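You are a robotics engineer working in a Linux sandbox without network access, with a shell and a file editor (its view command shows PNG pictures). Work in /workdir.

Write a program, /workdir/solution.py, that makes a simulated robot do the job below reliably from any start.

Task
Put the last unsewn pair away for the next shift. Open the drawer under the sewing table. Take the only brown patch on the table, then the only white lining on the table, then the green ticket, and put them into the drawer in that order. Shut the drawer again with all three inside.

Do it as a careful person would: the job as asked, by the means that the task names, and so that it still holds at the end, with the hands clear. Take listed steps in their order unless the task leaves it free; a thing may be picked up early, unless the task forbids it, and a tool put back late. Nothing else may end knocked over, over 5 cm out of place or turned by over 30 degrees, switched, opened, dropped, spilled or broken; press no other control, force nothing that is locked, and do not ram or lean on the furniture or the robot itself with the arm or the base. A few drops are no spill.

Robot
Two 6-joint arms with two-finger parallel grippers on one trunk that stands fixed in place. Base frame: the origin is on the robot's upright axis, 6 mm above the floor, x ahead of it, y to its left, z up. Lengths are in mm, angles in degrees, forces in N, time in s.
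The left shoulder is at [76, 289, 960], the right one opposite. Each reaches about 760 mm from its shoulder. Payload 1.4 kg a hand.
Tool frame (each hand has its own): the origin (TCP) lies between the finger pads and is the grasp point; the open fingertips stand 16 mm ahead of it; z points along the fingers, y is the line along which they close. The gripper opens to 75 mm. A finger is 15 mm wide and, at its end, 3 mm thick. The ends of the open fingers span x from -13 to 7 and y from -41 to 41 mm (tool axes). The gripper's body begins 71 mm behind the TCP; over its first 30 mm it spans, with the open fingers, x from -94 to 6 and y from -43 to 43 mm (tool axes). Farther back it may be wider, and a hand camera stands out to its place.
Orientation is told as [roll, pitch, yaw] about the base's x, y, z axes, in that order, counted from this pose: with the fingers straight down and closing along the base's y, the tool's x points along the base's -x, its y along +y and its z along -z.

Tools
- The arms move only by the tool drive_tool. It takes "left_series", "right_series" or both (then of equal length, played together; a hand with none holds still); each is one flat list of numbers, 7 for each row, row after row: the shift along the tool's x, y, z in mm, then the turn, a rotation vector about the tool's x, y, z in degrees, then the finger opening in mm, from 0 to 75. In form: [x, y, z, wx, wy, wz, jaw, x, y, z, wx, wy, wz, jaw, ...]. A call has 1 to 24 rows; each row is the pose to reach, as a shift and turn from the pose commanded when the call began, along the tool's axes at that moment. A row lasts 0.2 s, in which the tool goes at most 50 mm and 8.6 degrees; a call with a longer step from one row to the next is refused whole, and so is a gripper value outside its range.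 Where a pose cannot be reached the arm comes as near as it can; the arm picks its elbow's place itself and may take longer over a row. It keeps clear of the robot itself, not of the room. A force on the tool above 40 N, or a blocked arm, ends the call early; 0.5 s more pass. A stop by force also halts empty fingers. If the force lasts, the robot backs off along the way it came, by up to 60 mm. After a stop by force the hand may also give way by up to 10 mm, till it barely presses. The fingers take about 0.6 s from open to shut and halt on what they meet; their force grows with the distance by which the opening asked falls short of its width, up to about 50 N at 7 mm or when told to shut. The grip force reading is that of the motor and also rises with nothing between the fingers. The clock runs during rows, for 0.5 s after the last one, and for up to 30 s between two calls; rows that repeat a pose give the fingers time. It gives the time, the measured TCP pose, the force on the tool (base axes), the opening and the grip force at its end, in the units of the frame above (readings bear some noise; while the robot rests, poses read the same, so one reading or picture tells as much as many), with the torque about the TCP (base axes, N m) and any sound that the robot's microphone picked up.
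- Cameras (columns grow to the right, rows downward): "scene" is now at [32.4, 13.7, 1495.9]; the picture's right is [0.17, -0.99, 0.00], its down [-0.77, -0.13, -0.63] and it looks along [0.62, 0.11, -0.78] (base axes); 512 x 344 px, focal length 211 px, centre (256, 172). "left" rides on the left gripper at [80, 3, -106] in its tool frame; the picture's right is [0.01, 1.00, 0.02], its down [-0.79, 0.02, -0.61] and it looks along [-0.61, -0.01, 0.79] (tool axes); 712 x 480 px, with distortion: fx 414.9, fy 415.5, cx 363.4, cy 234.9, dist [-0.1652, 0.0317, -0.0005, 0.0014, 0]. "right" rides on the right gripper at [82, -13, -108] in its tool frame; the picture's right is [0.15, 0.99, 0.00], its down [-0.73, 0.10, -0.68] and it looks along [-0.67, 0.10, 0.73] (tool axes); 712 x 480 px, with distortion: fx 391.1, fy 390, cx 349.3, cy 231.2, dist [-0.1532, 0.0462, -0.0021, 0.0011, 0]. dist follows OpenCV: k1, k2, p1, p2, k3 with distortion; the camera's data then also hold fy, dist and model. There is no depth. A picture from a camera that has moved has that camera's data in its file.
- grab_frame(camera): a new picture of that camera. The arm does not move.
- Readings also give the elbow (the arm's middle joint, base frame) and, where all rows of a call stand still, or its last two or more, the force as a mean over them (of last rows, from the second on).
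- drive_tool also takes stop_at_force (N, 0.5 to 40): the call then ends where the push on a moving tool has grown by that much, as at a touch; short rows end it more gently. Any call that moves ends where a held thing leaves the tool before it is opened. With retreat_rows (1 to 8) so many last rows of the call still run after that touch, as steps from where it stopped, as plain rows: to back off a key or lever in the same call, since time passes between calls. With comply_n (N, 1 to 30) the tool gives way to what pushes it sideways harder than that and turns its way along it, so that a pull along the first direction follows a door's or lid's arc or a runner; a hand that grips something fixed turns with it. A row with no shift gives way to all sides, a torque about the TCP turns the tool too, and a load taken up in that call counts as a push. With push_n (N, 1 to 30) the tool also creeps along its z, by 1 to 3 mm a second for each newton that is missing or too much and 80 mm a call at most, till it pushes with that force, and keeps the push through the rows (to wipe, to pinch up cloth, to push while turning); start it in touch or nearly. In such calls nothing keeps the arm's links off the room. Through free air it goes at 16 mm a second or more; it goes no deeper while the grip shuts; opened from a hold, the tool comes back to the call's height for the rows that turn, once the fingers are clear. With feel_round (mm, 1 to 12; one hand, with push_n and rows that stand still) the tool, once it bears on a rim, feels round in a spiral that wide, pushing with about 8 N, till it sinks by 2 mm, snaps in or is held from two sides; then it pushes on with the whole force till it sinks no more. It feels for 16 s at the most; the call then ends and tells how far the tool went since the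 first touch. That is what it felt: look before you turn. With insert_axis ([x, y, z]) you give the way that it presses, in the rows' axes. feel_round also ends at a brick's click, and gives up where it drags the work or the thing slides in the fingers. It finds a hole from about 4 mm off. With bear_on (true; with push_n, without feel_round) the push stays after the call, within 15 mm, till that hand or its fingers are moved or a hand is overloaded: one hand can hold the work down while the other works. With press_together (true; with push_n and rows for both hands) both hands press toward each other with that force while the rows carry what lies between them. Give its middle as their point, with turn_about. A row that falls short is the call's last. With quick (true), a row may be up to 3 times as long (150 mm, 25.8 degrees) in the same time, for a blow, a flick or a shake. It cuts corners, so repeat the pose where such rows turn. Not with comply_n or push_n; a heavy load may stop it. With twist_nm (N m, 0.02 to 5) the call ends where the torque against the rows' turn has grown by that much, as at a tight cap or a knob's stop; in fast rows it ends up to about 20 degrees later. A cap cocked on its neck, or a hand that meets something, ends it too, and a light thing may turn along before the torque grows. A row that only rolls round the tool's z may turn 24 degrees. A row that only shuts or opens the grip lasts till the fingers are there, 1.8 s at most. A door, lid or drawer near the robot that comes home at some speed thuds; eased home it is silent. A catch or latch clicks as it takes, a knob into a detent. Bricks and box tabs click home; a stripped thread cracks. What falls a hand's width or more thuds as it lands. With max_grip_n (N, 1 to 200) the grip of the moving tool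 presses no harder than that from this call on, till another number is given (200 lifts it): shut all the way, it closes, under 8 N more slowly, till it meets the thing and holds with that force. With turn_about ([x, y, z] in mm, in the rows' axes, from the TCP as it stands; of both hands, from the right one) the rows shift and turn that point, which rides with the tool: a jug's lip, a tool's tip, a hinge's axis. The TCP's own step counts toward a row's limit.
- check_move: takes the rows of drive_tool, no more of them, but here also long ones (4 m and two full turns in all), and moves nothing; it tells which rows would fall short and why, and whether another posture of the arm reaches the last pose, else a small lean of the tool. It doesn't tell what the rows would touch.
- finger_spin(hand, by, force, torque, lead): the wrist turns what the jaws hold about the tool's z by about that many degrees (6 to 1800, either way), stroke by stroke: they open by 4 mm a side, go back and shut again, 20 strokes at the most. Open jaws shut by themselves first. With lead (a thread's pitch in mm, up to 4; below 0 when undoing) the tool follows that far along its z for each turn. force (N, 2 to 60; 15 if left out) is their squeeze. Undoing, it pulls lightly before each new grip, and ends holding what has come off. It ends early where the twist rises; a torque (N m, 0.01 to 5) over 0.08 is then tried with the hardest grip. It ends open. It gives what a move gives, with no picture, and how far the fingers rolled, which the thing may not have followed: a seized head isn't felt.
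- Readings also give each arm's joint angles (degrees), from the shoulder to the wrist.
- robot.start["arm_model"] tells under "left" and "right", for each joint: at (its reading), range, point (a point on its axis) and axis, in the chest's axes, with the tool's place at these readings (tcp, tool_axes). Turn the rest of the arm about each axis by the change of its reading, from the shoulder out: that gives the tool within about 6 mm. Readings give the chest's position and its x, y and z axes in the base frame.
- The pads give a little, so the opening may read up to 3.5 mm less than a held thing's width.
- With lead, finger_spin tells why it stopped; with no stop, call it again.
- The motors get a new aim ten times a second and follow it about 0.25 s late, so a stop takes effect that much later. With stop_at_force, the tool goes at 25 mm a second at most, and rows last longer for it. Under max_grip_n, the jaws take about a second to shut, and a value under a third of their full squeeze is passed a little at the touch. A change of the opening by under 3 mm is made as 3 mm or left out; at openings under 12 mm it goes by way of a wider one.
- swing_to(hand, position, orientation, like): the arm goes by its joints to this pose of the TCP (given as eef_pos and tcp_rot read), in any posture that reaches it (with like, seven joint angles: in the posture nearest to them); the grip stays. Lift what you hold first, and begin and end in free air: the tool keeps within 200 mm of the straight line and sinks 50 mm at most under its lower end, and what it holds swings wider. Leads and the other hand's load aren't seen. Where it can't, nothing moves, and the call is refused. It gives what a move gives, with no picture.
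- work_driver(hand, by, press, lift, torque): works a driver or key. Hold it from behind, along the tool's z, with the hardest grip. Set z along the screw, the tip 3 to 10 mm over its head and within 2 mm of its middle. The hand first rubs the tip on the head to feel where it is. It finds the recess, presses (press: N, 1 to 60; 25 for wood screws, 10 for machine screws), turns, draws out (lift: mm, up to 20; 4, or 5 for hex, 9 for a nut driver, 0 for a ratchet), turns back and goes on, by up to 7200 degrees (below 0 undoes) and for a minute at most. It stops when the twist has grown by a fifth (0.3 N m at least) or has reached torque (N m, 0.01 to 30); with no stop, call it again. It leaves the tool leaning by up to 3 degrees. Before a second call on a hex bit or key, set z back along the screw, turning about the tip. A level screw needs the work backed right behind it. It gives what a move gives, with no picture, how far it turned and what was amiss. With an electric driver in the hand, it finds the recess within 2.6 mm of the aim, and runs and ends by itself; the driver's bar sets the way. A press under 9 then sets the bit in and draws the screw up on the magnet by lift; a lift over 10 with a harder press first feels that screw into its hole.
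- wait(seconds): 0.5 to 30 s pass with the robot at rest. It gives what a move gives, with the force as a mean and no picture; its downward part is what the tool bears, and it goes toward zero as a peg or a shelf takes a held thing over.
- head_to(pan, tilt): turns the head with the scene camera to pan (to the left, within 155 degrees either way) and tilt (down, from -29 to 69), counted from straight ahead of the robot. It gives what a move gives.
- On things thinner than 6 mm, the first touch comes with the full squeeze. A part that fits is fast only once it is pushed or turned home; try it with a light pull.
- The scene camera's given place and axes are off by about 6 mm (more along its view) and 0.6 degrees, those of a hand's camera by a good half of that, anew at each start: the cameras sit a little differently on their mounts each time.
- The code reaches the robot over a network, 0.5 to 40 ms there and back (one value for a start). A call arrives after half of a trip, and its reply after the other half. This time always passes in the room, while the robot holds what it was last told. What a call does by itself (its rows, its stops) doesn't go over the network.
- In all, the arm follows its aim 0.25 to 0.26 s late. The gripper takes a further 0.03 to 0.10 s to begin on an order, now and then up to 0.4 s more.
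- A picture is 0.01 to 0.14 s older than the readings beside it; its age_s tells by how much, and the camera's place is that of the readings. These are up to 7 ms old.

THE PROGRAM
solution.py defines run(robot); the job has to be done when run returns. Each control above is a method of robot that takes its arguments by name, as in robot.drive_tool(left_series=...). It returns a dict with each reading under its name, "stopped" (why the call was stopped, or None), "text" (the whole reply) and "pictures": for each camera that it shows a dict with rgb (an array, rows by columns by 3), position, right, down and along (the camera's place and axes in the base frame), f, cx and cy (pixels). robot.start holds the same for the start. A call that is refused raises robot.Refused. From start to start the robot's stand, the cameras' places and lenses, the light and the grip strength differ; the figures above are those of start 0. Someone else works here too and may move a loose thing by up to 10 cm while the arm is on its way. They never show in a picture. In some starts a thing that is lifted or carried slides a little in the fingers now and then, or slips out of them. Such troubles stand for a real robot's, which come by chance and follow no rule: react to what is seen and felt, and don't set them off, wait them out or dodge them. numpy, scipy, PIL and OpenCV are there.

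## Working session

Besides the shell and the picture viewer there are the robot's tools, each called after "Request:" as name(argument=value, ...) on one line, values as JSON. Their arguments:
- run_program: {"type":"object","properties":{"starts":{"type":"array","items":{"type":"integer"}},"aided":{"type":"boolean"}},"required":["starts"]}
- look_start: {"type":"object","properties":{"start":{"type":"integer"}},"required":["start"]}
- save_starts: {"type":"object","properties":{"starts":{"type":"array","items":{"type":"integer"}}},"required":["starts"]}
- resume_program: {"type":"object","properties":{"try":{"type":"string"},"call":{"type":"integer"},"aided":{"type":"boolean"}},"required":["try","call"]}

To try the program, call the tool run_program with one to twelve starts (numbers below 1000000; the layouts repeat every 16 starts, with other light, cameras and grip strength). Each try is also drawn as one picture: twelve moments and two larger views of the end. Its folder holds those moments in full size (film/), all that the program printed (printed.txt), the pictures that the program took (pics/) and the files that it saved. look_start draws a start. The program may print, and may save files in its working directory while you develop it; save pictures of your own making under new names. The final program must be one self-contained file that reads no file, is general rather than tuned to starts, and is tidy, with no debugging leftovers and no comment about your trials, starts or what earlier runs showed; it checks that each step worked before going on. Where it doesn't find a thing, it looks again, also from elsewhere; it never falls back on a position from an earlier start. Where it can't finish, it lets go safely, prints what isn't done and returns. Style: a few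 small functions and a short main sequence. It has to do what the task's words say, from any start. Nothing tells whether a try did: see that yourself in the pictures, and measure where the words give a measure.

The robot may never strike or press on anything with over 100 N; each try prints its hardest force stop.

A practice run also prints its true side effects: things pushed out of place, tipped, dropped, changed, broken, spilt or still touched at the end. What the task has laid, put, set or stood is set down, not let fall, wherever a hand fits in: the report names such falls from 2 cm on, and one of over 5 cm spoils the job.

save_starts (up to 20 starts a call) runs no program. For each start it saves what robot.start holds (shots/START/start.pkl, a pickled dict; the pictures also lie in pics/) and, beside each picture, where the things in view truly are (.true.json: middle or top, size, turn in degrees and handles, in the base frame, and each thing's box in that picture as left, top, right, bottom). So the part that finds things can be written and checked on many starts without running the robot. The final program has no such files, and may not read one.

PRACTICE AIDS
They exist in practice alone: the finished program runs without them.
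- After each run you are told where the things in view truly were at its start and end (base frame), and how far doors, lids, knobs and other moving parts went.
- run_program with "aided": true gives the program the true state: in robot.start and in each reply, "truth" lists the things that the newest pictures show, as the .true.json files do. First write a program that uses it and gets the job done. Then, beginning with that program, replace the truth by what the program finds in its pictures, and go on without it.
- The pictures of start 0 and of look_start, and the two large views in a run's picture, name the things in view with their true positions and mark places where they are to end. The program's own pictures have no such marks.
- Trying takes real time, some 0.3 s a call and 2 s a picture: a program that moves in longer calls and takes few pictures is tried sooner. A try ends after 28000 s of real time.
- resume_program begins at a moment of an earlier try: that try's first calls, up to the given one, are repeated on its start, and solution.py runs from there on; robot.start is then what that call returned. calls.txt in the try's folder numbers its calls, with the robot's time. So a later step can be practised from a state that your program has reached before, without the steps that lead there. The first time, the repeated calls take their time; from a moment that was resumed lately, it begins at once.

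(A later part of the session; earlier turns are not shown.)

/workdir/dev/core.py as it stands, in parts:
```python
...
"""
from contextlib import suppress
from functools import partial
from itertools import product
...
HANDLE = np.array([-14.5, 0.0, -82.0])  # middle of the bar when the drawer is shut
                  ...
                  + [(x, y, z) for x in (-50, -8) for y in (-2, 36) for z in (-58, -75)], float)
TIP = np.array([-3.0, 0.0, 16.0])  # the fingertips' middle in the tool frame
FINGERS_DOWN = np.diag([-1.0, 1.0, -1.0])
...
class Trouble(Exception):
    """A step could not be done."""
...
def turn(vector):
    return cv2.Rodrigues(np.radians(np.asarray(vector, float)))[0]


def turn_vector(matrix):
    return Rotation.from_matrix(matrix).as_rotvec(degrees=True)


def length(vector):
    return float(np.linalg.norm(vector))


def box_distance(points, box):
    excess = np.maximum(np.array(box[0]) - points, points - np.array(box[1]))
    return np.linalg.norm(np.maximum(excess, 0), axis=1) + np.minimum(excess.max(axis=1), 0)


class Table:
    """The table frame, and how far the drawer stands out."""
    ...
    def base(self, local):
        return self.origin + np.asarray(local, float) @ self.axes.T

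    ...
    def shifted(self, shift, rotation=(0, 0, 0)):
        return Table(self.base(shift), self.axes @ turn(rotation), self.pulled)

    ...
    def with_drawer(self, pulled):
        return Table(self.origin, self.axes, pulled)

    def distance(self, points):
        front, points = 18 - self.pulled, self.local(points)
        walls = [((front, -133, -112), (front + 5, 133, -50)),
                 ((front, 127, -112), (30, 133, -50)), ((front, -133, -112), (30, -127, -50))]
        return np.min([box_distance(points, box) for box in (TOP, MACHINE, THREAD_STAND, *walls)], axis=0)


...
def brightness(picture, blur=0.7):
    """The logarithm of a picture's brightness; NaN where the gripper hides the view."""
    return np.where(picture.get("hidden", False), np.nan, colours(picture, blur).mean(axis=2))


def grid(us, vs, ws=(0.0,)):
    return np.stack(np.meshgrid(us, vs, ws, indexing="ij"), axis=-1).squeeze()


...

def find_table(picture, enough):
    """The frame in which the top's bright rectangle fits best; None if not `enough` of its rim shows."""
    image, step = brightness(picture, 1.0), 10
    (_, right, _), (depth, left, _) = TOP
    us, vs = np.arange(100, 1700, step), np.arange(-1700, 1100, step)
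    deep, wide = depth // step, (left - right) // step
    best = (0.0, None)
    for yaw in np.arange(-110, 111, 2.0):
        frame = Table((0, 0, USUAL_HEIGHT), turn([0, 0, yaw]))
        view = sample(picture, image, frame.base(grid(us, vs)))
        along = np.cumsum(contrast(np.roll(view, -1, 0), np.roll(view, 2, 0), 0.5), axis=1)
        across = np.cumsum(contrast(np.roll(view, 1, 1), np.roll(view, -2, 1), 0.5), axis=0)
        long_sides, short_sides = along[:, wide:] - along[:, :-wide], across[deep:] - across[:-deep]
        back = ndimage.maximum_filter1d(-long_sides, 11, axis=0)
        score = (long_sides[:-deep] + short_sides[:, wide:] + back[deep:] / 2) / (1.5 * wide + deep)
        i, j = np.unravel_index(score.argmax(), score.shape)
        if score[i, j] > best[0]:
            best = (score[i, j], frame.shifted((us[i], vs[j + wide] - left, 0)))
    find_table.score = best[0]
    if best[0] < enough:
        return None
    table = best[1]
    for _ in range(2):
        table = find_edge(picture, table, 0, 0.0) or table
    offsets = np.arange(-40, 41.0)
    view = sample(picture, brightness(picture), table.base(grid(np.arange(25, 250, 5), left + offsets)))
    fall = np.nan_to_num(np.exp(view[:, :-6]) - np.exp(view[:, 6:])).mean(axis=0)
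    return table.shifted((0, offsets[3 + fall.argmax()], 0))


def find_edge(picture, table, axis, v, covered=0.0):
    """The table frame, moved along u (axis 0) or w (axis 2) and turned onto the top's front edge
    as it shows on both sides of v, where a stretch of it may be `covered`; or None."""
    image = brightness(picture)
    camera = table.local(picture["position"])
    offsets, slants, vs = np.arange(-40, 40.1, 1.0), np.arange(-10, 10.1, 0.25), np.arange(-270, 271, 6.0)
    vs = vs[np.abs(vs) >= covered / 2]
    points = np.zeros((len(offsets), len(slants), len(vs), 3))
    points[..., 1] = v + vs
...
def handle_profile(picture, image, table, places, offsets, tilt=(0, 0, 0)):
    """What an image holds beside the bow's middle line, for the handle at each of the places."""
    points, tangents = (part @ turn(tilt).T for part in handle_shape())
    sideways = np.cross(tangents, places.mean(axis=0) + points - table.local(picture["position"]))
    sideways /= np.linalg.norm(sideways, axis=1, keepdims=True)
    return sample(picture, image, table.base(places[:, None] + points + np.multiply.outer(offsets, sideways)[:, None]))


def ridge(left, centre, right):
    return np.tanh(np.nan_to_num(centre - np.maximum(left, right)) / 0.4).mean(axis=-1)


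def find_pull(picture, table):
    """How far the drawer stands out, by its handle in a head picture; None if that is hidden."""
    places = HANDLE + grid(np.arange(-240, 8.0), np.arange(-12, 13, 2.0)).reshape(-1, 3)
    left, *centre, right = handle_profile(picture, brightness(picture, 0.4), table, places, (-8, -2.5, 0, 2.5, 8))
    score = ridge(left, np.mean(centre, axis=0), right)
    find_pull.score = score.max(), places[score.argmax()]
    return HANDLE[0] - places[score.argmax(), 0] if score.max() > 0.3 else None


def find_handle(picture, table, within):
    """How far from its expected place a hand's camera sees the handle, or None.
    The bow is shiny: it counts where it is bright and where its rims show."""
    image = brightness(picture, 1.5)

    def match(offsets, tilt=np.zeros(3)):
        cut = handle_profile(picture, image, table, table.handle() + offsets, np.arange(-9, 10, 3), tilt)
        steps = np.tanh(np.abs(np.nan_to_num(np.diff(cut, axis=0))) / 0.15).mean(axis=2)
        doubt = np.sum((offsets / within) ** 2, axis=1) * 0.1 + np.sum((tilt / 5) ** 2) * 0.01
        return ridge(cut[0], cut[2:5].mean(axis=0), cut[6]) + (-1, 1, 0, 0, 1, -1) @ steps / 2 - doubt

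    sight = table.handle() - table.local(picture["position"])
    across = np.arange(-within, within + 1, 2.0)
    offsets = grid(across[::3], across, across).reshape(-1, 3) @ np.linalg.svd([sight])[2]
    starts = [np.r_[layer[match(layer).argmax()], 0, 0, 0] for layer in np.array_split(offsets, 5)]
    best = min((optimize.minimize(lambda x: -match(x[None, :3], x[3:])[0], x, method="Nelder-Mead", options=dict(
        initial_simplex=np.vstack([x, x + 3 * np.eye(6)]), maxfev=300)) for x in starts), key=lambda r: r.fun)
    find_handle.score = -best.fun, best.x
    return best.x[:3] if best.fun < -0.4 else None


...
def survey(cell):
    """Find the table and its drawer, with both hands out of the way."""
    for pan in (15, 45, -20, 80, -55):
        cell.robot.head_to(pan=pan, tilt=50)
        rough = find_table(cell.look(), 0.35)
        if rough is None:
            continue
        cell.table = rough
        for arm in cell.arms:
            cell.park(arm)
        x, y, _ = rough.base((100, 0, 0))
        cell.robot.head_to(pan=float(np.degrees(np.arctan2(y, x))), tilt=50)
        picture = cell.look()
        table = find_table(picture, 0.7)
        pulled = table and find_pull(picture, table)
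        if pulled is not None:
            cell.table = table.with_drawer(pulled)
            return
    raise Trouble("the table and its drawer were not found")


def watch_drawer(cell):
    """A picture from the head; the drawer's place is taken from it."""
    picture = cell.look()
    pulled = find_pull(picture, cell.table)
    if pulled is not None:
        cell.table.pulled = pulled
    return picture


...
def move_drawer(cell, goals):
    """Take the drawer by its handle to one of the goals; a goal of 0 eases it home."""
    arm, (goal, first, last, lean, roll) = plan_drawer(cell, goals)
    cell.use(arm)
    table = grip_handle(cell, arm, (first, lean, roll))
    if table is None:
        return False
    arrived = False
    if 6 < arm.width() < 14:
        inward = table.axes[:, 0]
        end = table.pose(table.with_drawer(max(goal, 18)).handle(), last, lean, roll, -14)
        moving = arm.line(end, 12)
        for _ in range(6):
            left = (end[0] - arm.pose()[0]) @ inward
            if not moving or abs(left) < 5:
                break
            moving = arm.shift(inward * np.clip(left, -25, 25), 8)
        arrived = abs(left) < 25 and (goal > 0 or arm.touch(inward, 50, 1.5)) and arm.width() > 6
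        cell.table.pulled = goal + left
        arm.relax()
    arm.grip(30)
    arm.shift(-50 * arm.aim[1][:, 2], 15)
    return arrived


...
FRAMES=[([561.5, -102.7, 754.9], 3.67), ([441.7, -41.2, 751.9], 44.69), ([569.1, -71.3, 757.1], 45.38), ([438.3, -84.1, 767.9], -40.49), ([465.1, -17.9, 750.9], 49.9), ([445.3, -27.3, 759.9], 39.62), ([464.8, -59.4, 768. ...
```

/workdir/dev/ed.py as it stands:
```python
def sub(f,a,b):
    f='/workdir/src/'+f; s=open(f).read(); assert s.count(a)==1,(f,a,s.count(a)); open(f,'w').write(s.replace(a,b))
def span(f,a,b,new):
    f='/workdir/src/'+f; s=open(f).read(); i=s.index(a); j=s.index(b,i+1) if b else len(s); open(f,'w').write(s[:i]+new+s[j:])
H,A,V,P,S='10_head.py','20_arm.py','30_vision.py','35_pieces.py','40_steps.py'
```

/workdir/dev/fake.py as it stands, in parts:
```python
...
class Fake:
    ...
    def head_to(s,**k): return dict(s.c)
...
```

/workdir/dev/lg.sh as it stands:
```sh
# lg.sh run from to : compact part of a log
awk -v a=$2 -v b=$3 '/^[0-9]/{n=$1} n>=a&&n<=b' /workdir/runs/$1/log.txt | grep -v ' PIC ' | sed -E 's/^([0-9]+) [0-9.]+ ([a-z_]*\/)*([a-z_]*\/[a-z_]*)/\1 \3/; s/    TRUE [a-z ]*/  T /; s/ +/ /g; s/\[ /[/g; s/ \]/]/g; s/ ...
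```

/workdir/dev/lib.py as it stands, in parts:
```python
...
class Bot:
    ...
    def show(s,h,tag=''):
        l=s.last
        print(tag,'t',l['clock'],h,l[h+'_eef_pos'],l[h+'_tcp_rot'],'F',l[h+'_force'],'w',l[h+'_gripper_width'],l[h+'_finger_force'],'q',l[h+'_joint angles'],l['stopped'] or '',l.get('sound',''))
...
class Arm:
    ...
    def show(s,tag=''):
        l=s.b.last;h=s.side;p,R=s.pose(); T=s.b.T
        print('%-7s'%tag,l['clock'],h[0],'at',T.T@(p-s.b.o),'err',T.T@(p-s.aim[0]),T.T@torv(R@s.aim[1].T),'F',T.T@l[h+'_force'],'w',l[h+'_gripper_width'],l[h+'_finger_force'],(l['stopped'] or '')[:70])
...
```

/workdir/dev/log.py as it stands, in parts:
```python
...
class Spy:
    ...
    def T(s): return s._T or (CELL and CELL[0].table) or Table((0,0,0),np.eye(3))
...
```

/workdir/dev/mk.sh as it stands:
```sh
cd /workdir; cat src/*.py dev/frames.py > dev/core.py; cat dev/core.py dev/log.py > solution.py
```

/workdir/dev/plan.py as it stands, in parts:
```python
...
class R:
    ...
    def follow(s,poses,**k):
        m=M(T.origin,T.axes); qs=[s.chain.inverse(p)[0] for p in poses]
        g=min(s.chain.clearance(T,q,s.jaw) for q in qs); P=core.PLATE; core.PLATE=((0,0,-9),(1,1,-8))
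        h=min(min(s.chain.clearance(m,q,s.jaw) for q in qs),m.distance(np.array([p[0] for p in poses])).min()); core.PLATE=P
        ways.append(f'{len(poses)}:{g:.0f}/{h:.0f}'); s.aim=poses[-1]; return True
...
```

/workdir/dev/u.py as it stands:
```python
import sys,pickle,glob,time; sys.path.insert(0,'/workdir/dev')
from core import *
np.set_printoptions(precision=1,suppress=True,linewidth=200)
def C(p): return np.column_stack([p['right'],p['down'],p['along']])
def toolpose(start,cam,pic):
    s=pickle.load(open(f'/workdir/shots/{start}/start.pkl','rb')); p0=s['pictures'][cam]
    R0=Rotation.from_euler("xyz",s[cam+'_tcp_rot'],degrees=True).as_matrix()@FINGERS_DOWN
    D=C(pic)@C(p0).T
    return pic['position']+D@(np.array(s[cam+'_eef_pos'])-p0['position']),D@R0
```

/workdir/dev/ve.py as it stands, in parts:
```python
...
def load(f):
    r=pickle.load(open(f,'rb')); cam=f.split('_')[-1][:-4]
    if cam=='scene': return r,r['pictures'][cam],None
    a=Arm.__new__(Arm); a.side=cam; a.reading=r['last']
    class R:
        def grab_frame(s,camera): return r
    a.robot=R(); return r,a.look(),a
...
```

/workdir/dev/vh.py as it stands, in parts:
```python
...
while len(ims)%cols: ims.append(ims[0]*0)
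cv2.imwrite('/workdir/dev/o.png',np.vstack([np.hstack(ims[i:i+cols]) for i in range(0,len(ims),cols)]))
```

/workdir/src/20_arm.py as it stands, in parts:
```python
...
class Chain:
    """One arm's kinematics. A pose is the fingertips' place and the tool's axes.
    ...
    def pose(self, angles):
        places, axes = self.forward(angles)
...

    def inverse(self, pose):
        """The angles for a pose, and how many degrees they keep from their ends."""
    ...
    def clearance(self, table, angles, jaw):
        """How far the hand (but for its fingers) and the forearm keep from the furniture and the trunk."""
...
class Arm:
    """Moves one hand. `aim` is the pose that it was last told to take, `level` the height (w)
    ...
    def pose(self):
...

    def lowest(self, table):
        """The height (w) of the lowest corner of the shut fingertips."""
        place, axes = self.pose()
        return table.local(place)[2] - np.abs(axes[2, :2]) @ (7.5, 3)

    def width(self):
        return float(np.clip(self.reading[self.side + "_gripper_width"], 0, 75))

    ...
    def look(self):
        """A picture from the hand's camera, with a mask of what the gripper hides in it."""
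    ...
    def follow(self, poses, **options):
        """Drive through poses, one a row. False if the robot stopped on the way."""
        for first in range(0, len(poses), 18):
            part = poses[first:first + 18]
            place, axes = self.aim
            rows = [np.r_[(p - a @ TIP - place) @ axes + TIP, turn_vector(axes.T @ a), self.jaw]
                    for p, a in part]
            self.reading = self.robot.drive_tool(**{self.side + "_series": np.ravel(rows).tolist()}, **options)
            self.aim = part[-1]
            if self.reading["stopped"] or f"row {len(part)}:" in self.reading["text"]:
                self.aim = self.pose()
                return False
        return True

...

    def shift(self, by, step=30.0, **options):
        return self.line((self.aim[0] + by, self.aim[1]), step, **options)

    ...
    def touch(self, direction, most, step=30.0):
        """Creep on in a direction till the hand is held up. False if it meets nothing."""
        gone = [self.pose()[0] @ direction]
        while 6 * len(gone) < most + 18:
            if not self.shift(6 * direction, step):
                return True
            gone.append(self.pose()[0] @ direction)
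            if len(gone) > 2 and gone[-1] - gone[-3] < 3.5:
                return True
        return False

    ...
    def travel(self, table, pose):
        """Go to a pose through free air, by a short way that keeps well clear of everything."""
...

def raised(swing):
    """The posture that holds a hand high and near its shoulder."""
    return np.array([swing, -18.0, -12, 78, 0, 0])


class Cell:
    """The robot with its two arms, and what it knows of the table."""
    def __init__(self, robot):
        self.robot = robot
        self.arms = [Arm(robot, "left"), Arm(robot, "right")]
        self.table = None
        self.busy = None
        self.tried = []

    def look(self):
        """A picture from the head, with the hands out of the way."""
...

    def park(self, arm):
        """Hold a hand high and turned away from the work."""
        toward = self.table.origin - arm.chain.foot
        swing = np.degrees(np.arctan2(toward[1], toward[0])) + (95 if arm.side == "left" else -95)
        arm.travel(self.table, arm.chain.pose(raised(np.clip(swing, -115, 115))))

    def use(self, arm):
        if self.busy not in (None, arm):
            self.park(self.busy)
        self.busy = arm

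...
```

```bash
cd /workdir && sh dev/lg.sh 011_start12 217 228 150; sh dev/lg.sh 011_start3 236 245 150;  sh dev/lg.sh 011_start0 214 226 150; python3 - <<'E'
import sys; sys.path.insert(0,'dev')
from u import *
s=pickle.load(open('shots/0/start.pkl','rb'))
for side in('left','right'): c=Chain(s,side); print(c.limits, c.links)
E
```

```text
217 shut_drawer/move_drawer l [-56 3 -90] aim [28 -7 8] [48 1 90] F [-11 -4 0] w 9 60
218 move_drawer/shift l [-28 3 -90] aim [25 -7 8] [47 1 90] F [-9 -1 0] w 9 60
219 touch/shift l [-22 3 -91] aim [25 -7 8] [47 1 90] F [-10 0 0] w 9 60
220 touch/shift l [-15 2 -91] aim [25 -8 8] [47 1 90] F [-10 0 2] w 9 60
221 touch/shift l [-10 2 -90] aim [25 -8 8] [47 1 90] F [-9 -2 2] w 9 60
222 touch/shift l [-3 2 -91] aim [24 -7 8] [47 1 90] F [-10 -1 1] w 9 60 !! heard: thud
223 touch/shift l [-2 2 -91] aim [29 -8 8] [47 1 90] F [-12 0 3] w 9 60
224 touch/shift l [-1 2 -91] aim [35 -8 8] [47 0 90] F [-15 0 3] w 9 60
225 move_drawer/relax l [-4 3 -91] aim [3 -1 0] [48 0 90] F [0 3 3] w 9 60
226 move_drawer/grip l [-4 2 -91] aim [3 0 0] [48 0 90] F [-1 1 1] w 30 0
227 move_drawer/shift l [-32 6 -60] aim [-3 -4 6] [47 0 90] F [0 0 -4] w 30 0
228 park/travel l [269 197 301] aim [0 0 5] [65 1 22] F [1 -1 -1] w 30 0
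236 shut_drawer/move_drawer l [-22 -3 -73] aim [7 0 -4] [43 -31 89] F [-11 2 11] w 9 60
237 move_drawer/shift l [-15 -3 -73] aim [7 0 -4] [43 -31 89] F [-9 2 9] w 9 60
238 touch/shift l [-7 -3 -73] aim [5 0 -4] [42 -31 89] F [-7 2 8] w 9 60
239 touch/shift l [-3 -2 -73] aim [6 0 -4] [43 -31 89] F [-14 1 12] w 9 59 !! heard: thud
240 touch/shift l [-2 -2 -74] aim [12 0 -3] [43 -31 89] F [-22 2 16] w 9 60
241 touch/shift l [-2 -2 -74] aim [18 0 -3] [44 -32 89] F [-26 5 21] w 9 60
242 move_drawer/relax l [-3 -3 -73] aim [0 1 -1] [44 -33 89] F [0 2 2] w 9 60
243 move_drawer/grip l [-3 -2 -73] aim [0 0 -1] [44 -32 89] F [1 1 1] w 29 0
244 move_drawer/shift l [-32 22 -49] aim [0 1 5] [45 -32 89] F [3 0 -4] w 29 0
245 park/travel l [-276 400 257] aim [-1 2 6] [52 23 -4] F [-2 -4 -4] w 29 0
214 shut_drawer/move_drawer r [-38 -6 -97] aim [15 -2 7] [45 0 -90] F [-8 -2 6] w 9 50
215 move_drawer/shift r [-23 -6 -97] aim [14 -2 7] [45 0 -90] F [-9 -2 5] w 9 50
216 touch/shift r [-17 -6 -97] aim [14 -2 7] [44 0 -90] F [-9 -1 7] w 9 50
217 touch/shift r [-10 -6 -97] aim [14 -2 7] [44 0 -90] F [-10 -1 8] w 9 50
218 touch/shift r [-4 -6 -97] aim [13 -2 7] [44 0 -90] F [-8 0 4] w 9 50
219 touch/shift r [-2 -6 -97] aim [18 -2 7] [45 0 -90] F [-16 -2 10] w 9 51
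220 touch/shift r [-2 -6 -97] aim [24 -2 7] [45 -1 -90] F [-19 -3 13] w 9 50
221 move_drawer/relax r [-3 -6 -96] aim [1 0 -1] [45 -1 -90] F [1 1 -1] w 9 50
222 move_drawer/grip r [-3 -6 -96] aim [1 -1 -1] [45 -1 -90] F [-2 -1 1] w 29 0
223 move_drawer/shift r [-40 -7 -70] aim [3 2 8] [46 -1 -90] F [3 2 -4] w 29 0
224 park/travel r [-253 -23 395] aim [-3 1 3] [52 18 -28] F [-3 -1 -6] w 29 0
225 park/travel r [-452 -415 410] aim [0 -4 2] [79 -40 73] F [1 1 0] w 29 0
 T -0.0
 T [132 17 -102] top -93 1 [107 100 -97] [56 -25 -101] [160 -67 -104] [210 59 -108]
 T [120 -19 -100] top -92 1 [61 42 -92] [72 -89 -101] [184 -73 -107] [168 51 -106]
 T [155 -9 -101] top -99 1 [152 26 -103] [117 -12 -99] [157 -44 -101] [193 -6 -104]
 > find_pull -2 0.94 [-12 0 -82]
[[-173.  148.]
 [ -88.  118.]
 [ -88.   85.]
 [ -88.   88.]
 [ -78.   78.]
 [-118.  118.]] [[ 20.   -0.   40.9]
 [ -0.1  -0.  264. ]
 [245.    0.1  60. ]
 [ 74.    0.   -0. ]
 [  0.    0.    0. ]
 [182.4   0.1 -41. ]]
[[-148.  173.]
 [ -88.  118.]
 [ -88.   85.]
 [ -88.   88.]
 [ -78.   78.]
 [-118.  118.]] [[ 20.    0.1  40.9]
 [  0.   -0.1 264. ]
 [245.    0.   60. ]
 [ 74.   -0.    0. ]
 [  0.    0.    0. ]
 [182.3  -0.  -41. ]]
```

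```bash
cd /workdir/dev && cat > /tmp/p1.py <<'E'
import sys; sys.path.insert(0,'/workdir/dev')
from ed import *
sub(H,'from contextlib import suppress\n','import re\nfrom contextlib import suppress\n')
sub(H,'''def length(vector):
    return float(np.linalg.norm(vector))
''','''def length(vector):
    return float(np.linalg.norm(vector))


def between(first, last, share):
    """The pose that lies a share of the straight way from one pose to another."""
    return first[0] + (last[0] - first[0]) * share, turn(turn_vector(last[1] @ first[1].T) * share) @ first[1]
''')
span(A,'            self.aim = part[-1]\n','    def shift(self','''            short = re.search(r"row (\\d+): .*?short by ([\\d.]+) mm and ([\\d.]+) deg", self.reading["text"])
            if self.reading["stopped"]:
                self.aim = self.pose()
                return False
            if short:  # the call has ended part way through a row that is out of reach
                last, wanted = [self.aim, *part][int(short[1]) - 1:][:2]
                whole = length(wanted[0] - last[0]) + length(turn_vector(wanted[1] @ last[1].T))
                missing = float(short[2]) + float(short[3])
                self.aim = between(wanted, last, missing / max(whole, missing, 0.1))
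                return False
            self.aim = part[-1]
        return True

    def line(self, pose, step=30.0, **options):
        """Go straight to a pose, `step` mm a row."""
        angle = length(turn_vector(pose[1] @ self.aim[1].T))
        count = int(max(length(pose[0] - self.aim[0]) / step, angle / min(7, step / 2))) + 1
        return self.follow([between(self.aim, pose, i / count) for i in range(1, count + 1)], **options)

''')
sub(A,'''            if len(gone) > 2 and gone[-1] - gone[-3] < 3.5:
                return True
''','''            past_friction = gone[-1] - gone[0] > 5 or self.aim[0] @ direction - gone[-1] > 20
            if past_friction and len(gone) > 2 and gone[-1] - gone[-3] < 3.5:
                return True
''')
sub(A,'''def raised(swing):
    """The posture that holds a hand high and near its shoulder."""
    return np.array([swing, -18.0, -12, 78, 0, 0])
''','''def raised(swing, lean=-18.0):
    """The posture that holds a hand high and near its shoulder."""
    return np.array([swing, lean, -30 - lean, 78, 0, 0])
''')
sub(A,'''        self.table = None
''','''        self.table = Table((0, 0, -2000), np.eye(3))  # out of the way until it is found
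''')
span(A,'''        """Hold a hand high and turned away from the work."""''','    def use(self','''        """Hold a hand high and to the side, out of the head's view of the work."""
        arm.travel(self.table, arm.chain.pose(raised(*PARKED[arm.side])))

''')
sub(H,'''TIP = np.array''','''PARKED = {"left": (112, 10), "right": (-85, -18)}  # the swing and lean of an idle upper arm
TIP = np.array''')
span(S,'    for pan in (15, 45','def watch_drawer','''    for arm in cell.arms:
        swing = arm.chain.inverse(arm.aim)[0][0]
        arm.travel(cell.table, arm.chain.pose(raised(swing)))
        cell.park(arm)
    for pan in (5, 45, -25, 80, -60):
        cell.robot.head_to(pan=pan, tilt=50)
        rough = find_table(cell.look())
        if rough is None:
            continue
        x, y, _ = rough.base((100, 0, 0))
        cell.robot.head_to(pan=float(np.degrees(np.arctan2(y, x))), tilt=50)
        picture = cell.look()
        table = find_table(picture)
        handle = table and find_pull(picture, table, 80)
        if handle is not None:
            cell.table = table.shifted((0, handle[1], 0)).with_drawer(handle[0])
            return
    raise Trouble("the table and its drawer were not found")


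''')
sub(S,'''    pulled = find_pull(picture, cell.table)
    if pulled is not None:
        cell.table.pulled = pulled
''','''    handle = find_pull(picture, cell.table, 10)
    if handle is not None:
        cell.table.pulled = handle[0]
''')
span(V,'def find_pull(','def find_handle','''def find_pull(picture, table, within):
    """How far the drawer stands out and where its middle (v) is, by its handle in a head picture;
    None if that doesn't show."""
    shifts = grid(np.arange(-240, 8.0), np.arange(-within, within + 1, 2.0)).reshape(-1, 3)
    left, *centre, right = handle_profile(picture, brightness(picture, 0.4), table, HANDLE + shifts,
                                          (-8, -2.5, 0, 2.5, 8))
    score = ridge(left, np.mean(centre, axis=0), right)
    u, v, _ = shifts[score.argmax()]
    find_pull.score = score.max(), shifts[score.argmax()]
    return (-u, v) if score.max() > 0.3 else None


''')
sub(V,'''def find_table(picture, enough):
    """The frame in which the top's bright rectangle fits best; None if not `enough` of its rim shows."""''','''def find_table(picture):
    """The frame in which the top's bright rectangle fits best; None if too little of its rim shows."""''')
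sub(V,'best[0] < enough','best[0] < 0.5')
span(V,'    offsets = np.arange(-40, 41.0)\n','def find_edge','    return table\n\n\n')
sub(S,'''            left = (end[0] - arm.pose()[0]) @ inward
            if not moving or abs(left) < 5:
                break
            moving = arm.shift(inward * np.clip(left, -25, 25), 8)
        arrived = abs(left) < 25 and (goal > 0 or arm.touch(inward, 50, 1.5)) and arm.width() > 6
''','''            place, axes = arm.pose()
            left, sag = (end[0] - place) @ inward, turn_vector(end[1] @ axes.T) @ along
            if not moving or abs(left) < 5:
                break
            moving = arm.line((arm.aim[0] + inward * np.clip(left, -25, 25),
                               turn(along * sag * min(1, 25 / abs(left))) @ arm.aim[1]), 8)
        arrived = abs(left) < 25 and (goal > 0 or arm.touch(inward, 50, 0.8)) and arm.width() > 6
''')
sub(S,'        inward = table.axes[:, 0]\n','        inward, along, _ = table.axes.T\n')
E
python3 /tmp/p1.py && sh mk.sh && grep -n "hold=" ../src/*.py; python3 plan.py
```

```text
0 25s open r[215,42,70,0,-90]<30> patch r[65,0,50]<30> take r[-85,24,0,-90,-115,70]<30> lining l[65,-15,-50]<30> take r[95,18,0,90,-115,70]<30> ticket r[45,15,50]<30> take r[35,18,0,-90,-70,50]<30> shut r[0,70,42,0,-90]<30> 
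     30:136/474 18:173/173 30:87/126 27:46/200 29:46/46 25:59/86 28:109/120 41:108/373 43:113/313 34:54/71 26:111/139 31:96/154 25:55/199 30:122/125 25:79/187 37:71/245
1 27s open r[215,42,35,30,90]<30> patch r[65,0,35]<30> take r[-85,24,0,90,-115,70]<29> lining r[75,0,35]<30> take r[5,30,0,90,-115,70]<30> ticket l[75,-15,35]<30> take r[5,30,0,90,-70,50]<30> shut r[0,60,35,30,90]<24> 
     27:202/416 20:165/239 28:76/188 34:33/364 30:46/46 15:76/83 25:113/204 35:63/331 15:39/155 25:113/204 36:123/222 41:112/204 29:39/187 27:100/202 21:24/330 31:51/166
2 25s open r[215,42,50,0,90]<30> patch r[45,-15,-50]<30> take r[-70,18,0,90,-115,70]<30> lining l[75,-15,-35]<30> take r[65,18,0,90,-115,70]<30> ticket l[75,-30,-35]<30> take r[35,18,0,90,-70,50]<30> shut r[0,50,42,0,90]<30> 
     29:168/479 18:164/386 30:94/251 24:62/404 31:96/126 25:72/161 28:128/220 34:113/387 40:94/294 31:80/230 28:128/220 41:101/273 44:105/289 31:80/227 28:122/215 22:58/402 32:71/218
3 28s open l[215,42,80,-30,90]<28> patch r[75,0,35]<30> take r[-10,24,0,-90,-115,70]<30> lining l[55,15,50]<30> take l[80,24,0,-90,-115,70]<30> ticket r[75,0,35]<30> take l[35,24,0,-90,-70,50]<30> shut l[0,80,42,-30,90]<28> 
     31:166/342 25:122/85 43:79/329 35:34/387 29:43/43 23:34/120 31:81/85 44:103/301 25:66/219 38:98/235 30:77/77 33:126/85 43:42/294 41:78/221 36:72/385 48:59/292
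4 26s open r[215,42,35,15,90]<30> patch r[65,-15,-35]<30> take r[-70,18,0,90,-115,70]<30> lining l[75,0,35]<30> take r[65,30,0,90,-115,70]<29> ticket l[75,-15,35]<30> take r[20,24,0,90,-70,50]<30> shut r[0,70,42,15,90]<29> 
     26:171/398 19:163/285 30:89/222 25:41/398 33:111/125 26:72/128 27:122/212 30:74/332 36:126/227 32:32/208 27:122/212 35:123/222 39:124/218 31:52/201 29:122/210 22:48/328 32:59/188
5 29s open r[200,42,80,15,-90]<29> patch r[65,0,35]<30> take r[-85,24,0,90,-100,70]<29> lining r[65,0,35]<30> take l[20,24,-15,90,-100,70]<30> ticket l[75,-15,35]<30> take l[20,24,-15,90,-70,60]<30> shut r[0,80,42,15,-90]<29> 
     28:198/386 21:174/223 30:43/191 34:31/304 30:46/46 15:67/82 26:108/182 35:64/331 31:123/188 41:34/216 44:94/194 36:123/222 17:34/213 43:103/193 32:60/283 33:49/165
6 25s open r[215,42,60,30,90]<26> patch r[65,0,-35]<30> take r[-70,18,0,90,-115,70]<30> lining r[75,0,35]<28> take r[5,24,0,90,-115,70]<30> ticket l[75,-15,35]<30> take r[5,24,0,90,-70,50]<30> shut r[0,70,42,15,90]<29> 
     28:174/418 18:204/314 27:76/193 22:39/331 31:97/97 24:72/113 24:122/211 34:90/332 16:49/145 24:122/211 38:123/222 43:128/205 28:49/212 27:121/209 21:34/326 30:62/193
7 24s open r[215,42,50,0,90]<30> patch r[45,-15,-50]<30> take r[-70,18,0,90,-115,70]<30> lining r[65,0,-35]<30> take r[95,18,0,90,-115,70]<30> ticket l[55,-30,-35]<30> take r[35,12,0,90,-70,50]<30> shut r[0,50,42,0,90]<30> 
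     31:188/545 18:175/350 29:94/268 22:99/410 31:96/125 25:72/162 27:131/224 34:119/356 24:80/257 27:131/224 44:96/274 46:101/289 29:74/239 27:122/215 21:82/404 30:76/234
8 39s open l[185,42,80,0,90]<19> patch r[75,0,35]<30> take r[-55,30,-15,-90,-85,70]<27> lining l[75,0,-35]<30> take r[95,30,-15,-90,-85,70]<28> ticket r[65,15,50]<30> take r[35,24,-15,-90,-70,60]<26> shut l[0,80,42,0,90]<19> 
     28:167/416 16:164/164 44:25/266 41:22/280 28:43/43 23:47/110 31:57/57 35:121/352 39:126/292 36:63/254 31:57/57 31:108/139 24:40/185 31:108/234 39:45/288 50:55/236
9 27s open r[215,42,35,30,90]<30> patch r[65,0,35]<30> take r[-85,24,0,90,-115,70]<29> lining r[75,0,35]<30> take r[-10,30,0,90,-115,70]<30> ticket r[65,0,35]<30> take r[-10,30,0,90,-70,50]<30> shut r[0,80,42,15,90]<20> 
     28:160/372 19:163/242 28:76/189 40:32/366 29:46/46 15:76/83 25:98/206 34:43/331 15:42/141 25:98/206 33:119/193 14:42/171 27:86/203 22:26/291 30:62/186
10 23s open r[215,42,80,15,-90]<29> patch r[65,0,35]<30> take r[-85,18,0,-90,-115,70]<30> lining l[65,0,-35]<30> take l[80,12,0,90,-115,70]<30> ticket r[45,15,50]<30> take r[35,12,0,-90,-70,50]<30> shut r[0,70,42,-15,-90]<29> 
     29:161/432 19:161/188 33:64/65 31:56/127 30:48/48 24:33/87 31:50/50 38:119/358 28:32/242 41:98/223 32:96/145 26:41/200 33:57/57 30:59/107 37:63/285
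11 27s open r[215,42,35,30,90]<28> patch r[75,0,-35]<30> take r[-85,24,0,90,-115,70]<29> lining r[75,0,35]<30> take r[-55,24,0,90,-115,70]<30> ticket r[65,0,35]<30> take r[-55,24,0,90,-70,50]<30> shut r[0,70,42,30,90]<17> 
     29:163/393 19:166/224 26:76/193 39:26/367 30:94/94 25:67/90 24:92/204 33:47/331 16:45/96 24:92/204 31:119/193 15:45/132 26:94/194 20:29/296 28:46/160
12 27s open l[215,42,70,0,90]<30> patch l[75,0,35]<30> take l[-85,24,-15,90,-115,70]<30> lining l[75,15,15]<30> take l[65,30,0,90,-115,70]<30> ticket l[75,0,35]<30> take l[35,24,-15,90,-70,60]<29> shut l[0,60,42,0,90]<30> 
     23:168/276 27:121/460 31:86/109 36:73/73 26:43/43 16:79/79 30:91/138 21:45/296 14:39/184 30:119/119 21:120/193 15:39/206 29:92/143 35:83/85 31:71/127
13 27s open l[215,42,70,-15,-90]<29> patch r[75,0,35]<30> take l[-55,24,0,-90,-115,70]<30> lining l[55,15,50]<30> take l[95,18,-15,90,-115,70]<29> ticket r[75,15,35]<30> take l[35,24,0,-90,-70,50]<30> shut l[0,70,42,-15,-90]<29> 
     30:195/325 28:133/89 40:89/297 33:37/401 31:31/31 32:82/82 43:34/239 36:112/240 43:103/295 14:73/234 36:113/266 31:36/36 33:110/89 40:84/296 38:121/221 32:49/372 45:62/284
14 31s open r[185,50,80,0,-90]<24> patch r[75,0,35]<30> take r[20,30,-15,-90,-85,70]<27> lining r[65,15,35]<30> take r[95,30,-15,-90,-85,70]<28> ticket r[65,0,35]<30> take r[35,30,-15,-90,-70,70]<29> shut r[0,80,42,0,-90]<24> 
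     32:162/453 17:189/189 27:48/96 27:31/143 26:43/43 23:45/184 25:69/69 32:111/278 22:55/232 25:69/69 31:119/186 22:47/214 27:78/78 25:53/127 37:45/246
15 22s open r[215,42,80,-15,-90]<20> patch r[75,0,35]<30> take r[-70,30,-15,-90,-115,70]<28> lining r[65,15,35]<30> take r[95,30,0,-90,-115,70]<29> ticket r[65,0,50]<30> take r[50,18,-15,-90,-70,50]<28> shut r[0,80,42,-15,-90]<20> 
     31:185/503 16:191/201 28:54/72 27:22/128 26:42/42 23:40/95 24:77/77 32:111/278 24:45/231 24:86/86 30:116/175 25:29/226 26:82/82 25:47/112 36:62/277
```

```bash
cd /workdir/dev && cat > /tmp/c1.py <<'E'
import sys; sys.path.insert(0,'/workdir/dev')
from u import *
class R:
    def __init__(s,i): s.start=pickle.load(open(f'/workdir/shots/{i}/start.pkl','rb'))
for i in [*range(18),19,23,28,29,32,39,44,45,1007,1015]:
    c=Cell(R(i)); T=Table(FRAMES[i%16][0],turn([0,0,FRAMES[i%16][1]]),10); out=[]
    def follow(s,poses,**k):
        qs=[s.chain.inverse(p)[0] for p in [s.aim]+poses]
        g=[min(s.chain.clearance(T,q,s.jaw),T.distance(s.chain.pose(q)[0][None]).min()-40) for q in qs]
        out.append('%d:%.0f/%.0f'%(len(poses),g[0],min(g))); s.aim=poses[-1]; return True
    Arm.follow=follow
    for arm in c.arms:
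        arm.travel(c.table, arm.chain.pose(raised(arm.chain.inverse(arm.aim)[0][0]))); c.park(arm)
    print(i,*out,end=' | ')
E
python3 /tmp/c1.py
```

```text
0 8:122/122 28:256/256 8:172/172 13:256/256 | 1 7:197/197 26:256/256 8:153/153 16:256/256 | 2 8:158/158 27:256/256 7:153/153 16:256/256 | 3 9:159/159 29:256/256 7:118/113 16:146/45 | 4 7:158/158 25:256/256 7:150/150 16:256/256 | 5 7:191/191 27:256/256 8:162/162 16:256/256 | 6 7:158/158 27:256/256 8:189/189 17:256/256 | 7 8:177/177 29:256/256 8:165/165 14:256/256 | 8 8:147/147 26:256/256 7:182/182 15:255/214 | 9 7:151/151 27:256/256 7:152/152 16:256/256 | 10 7:151/151 27:256/256 7:149/149 16:256/256 | 11 7:154/154 27:256/256 7:154/154 16:256/256 | 12 7:163/163 22:256/256 9:106/106 19:256/256 | 13 8:183/183 28:256/256 8:138/136 17:165/49 | 14 9:155/155 30:256/256 7:184/184 15:256/237 | 15 8:176/176 29:256/256 7:184/184 15:256/237 | 16 8:119/119 27:256/256 6:209/209 13:256/256 | 17 7:151/151 27:256/256 8:169/169 17:256/256 | 19 8:158/158 29:256/256 7:103/100 15:138/45 | 23 8:164/164 29:256/256 7:157/157 13:256/256 | 28 7:188/188 17:256/256 9:106/106 19:256/256 | 29 7:200/200 27:256/256 8:91/84 16:130/49 | 32 8:171/171 29:256/256 7:166/166 13:256/256 | 39 8:170/170 29:256/256 8:170/170 13:256/256 | 44 10:142/142 10:256/256 10:105/105 19:256/256 | 45 8:163/163 27:256/256 8:83/77 16:125/49 | 1007 8:149/149 29:256/256 7:161/161 13:256/237 | 1015 8:131/131 28:256/256 7:169/169 14:256/256 | 
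```

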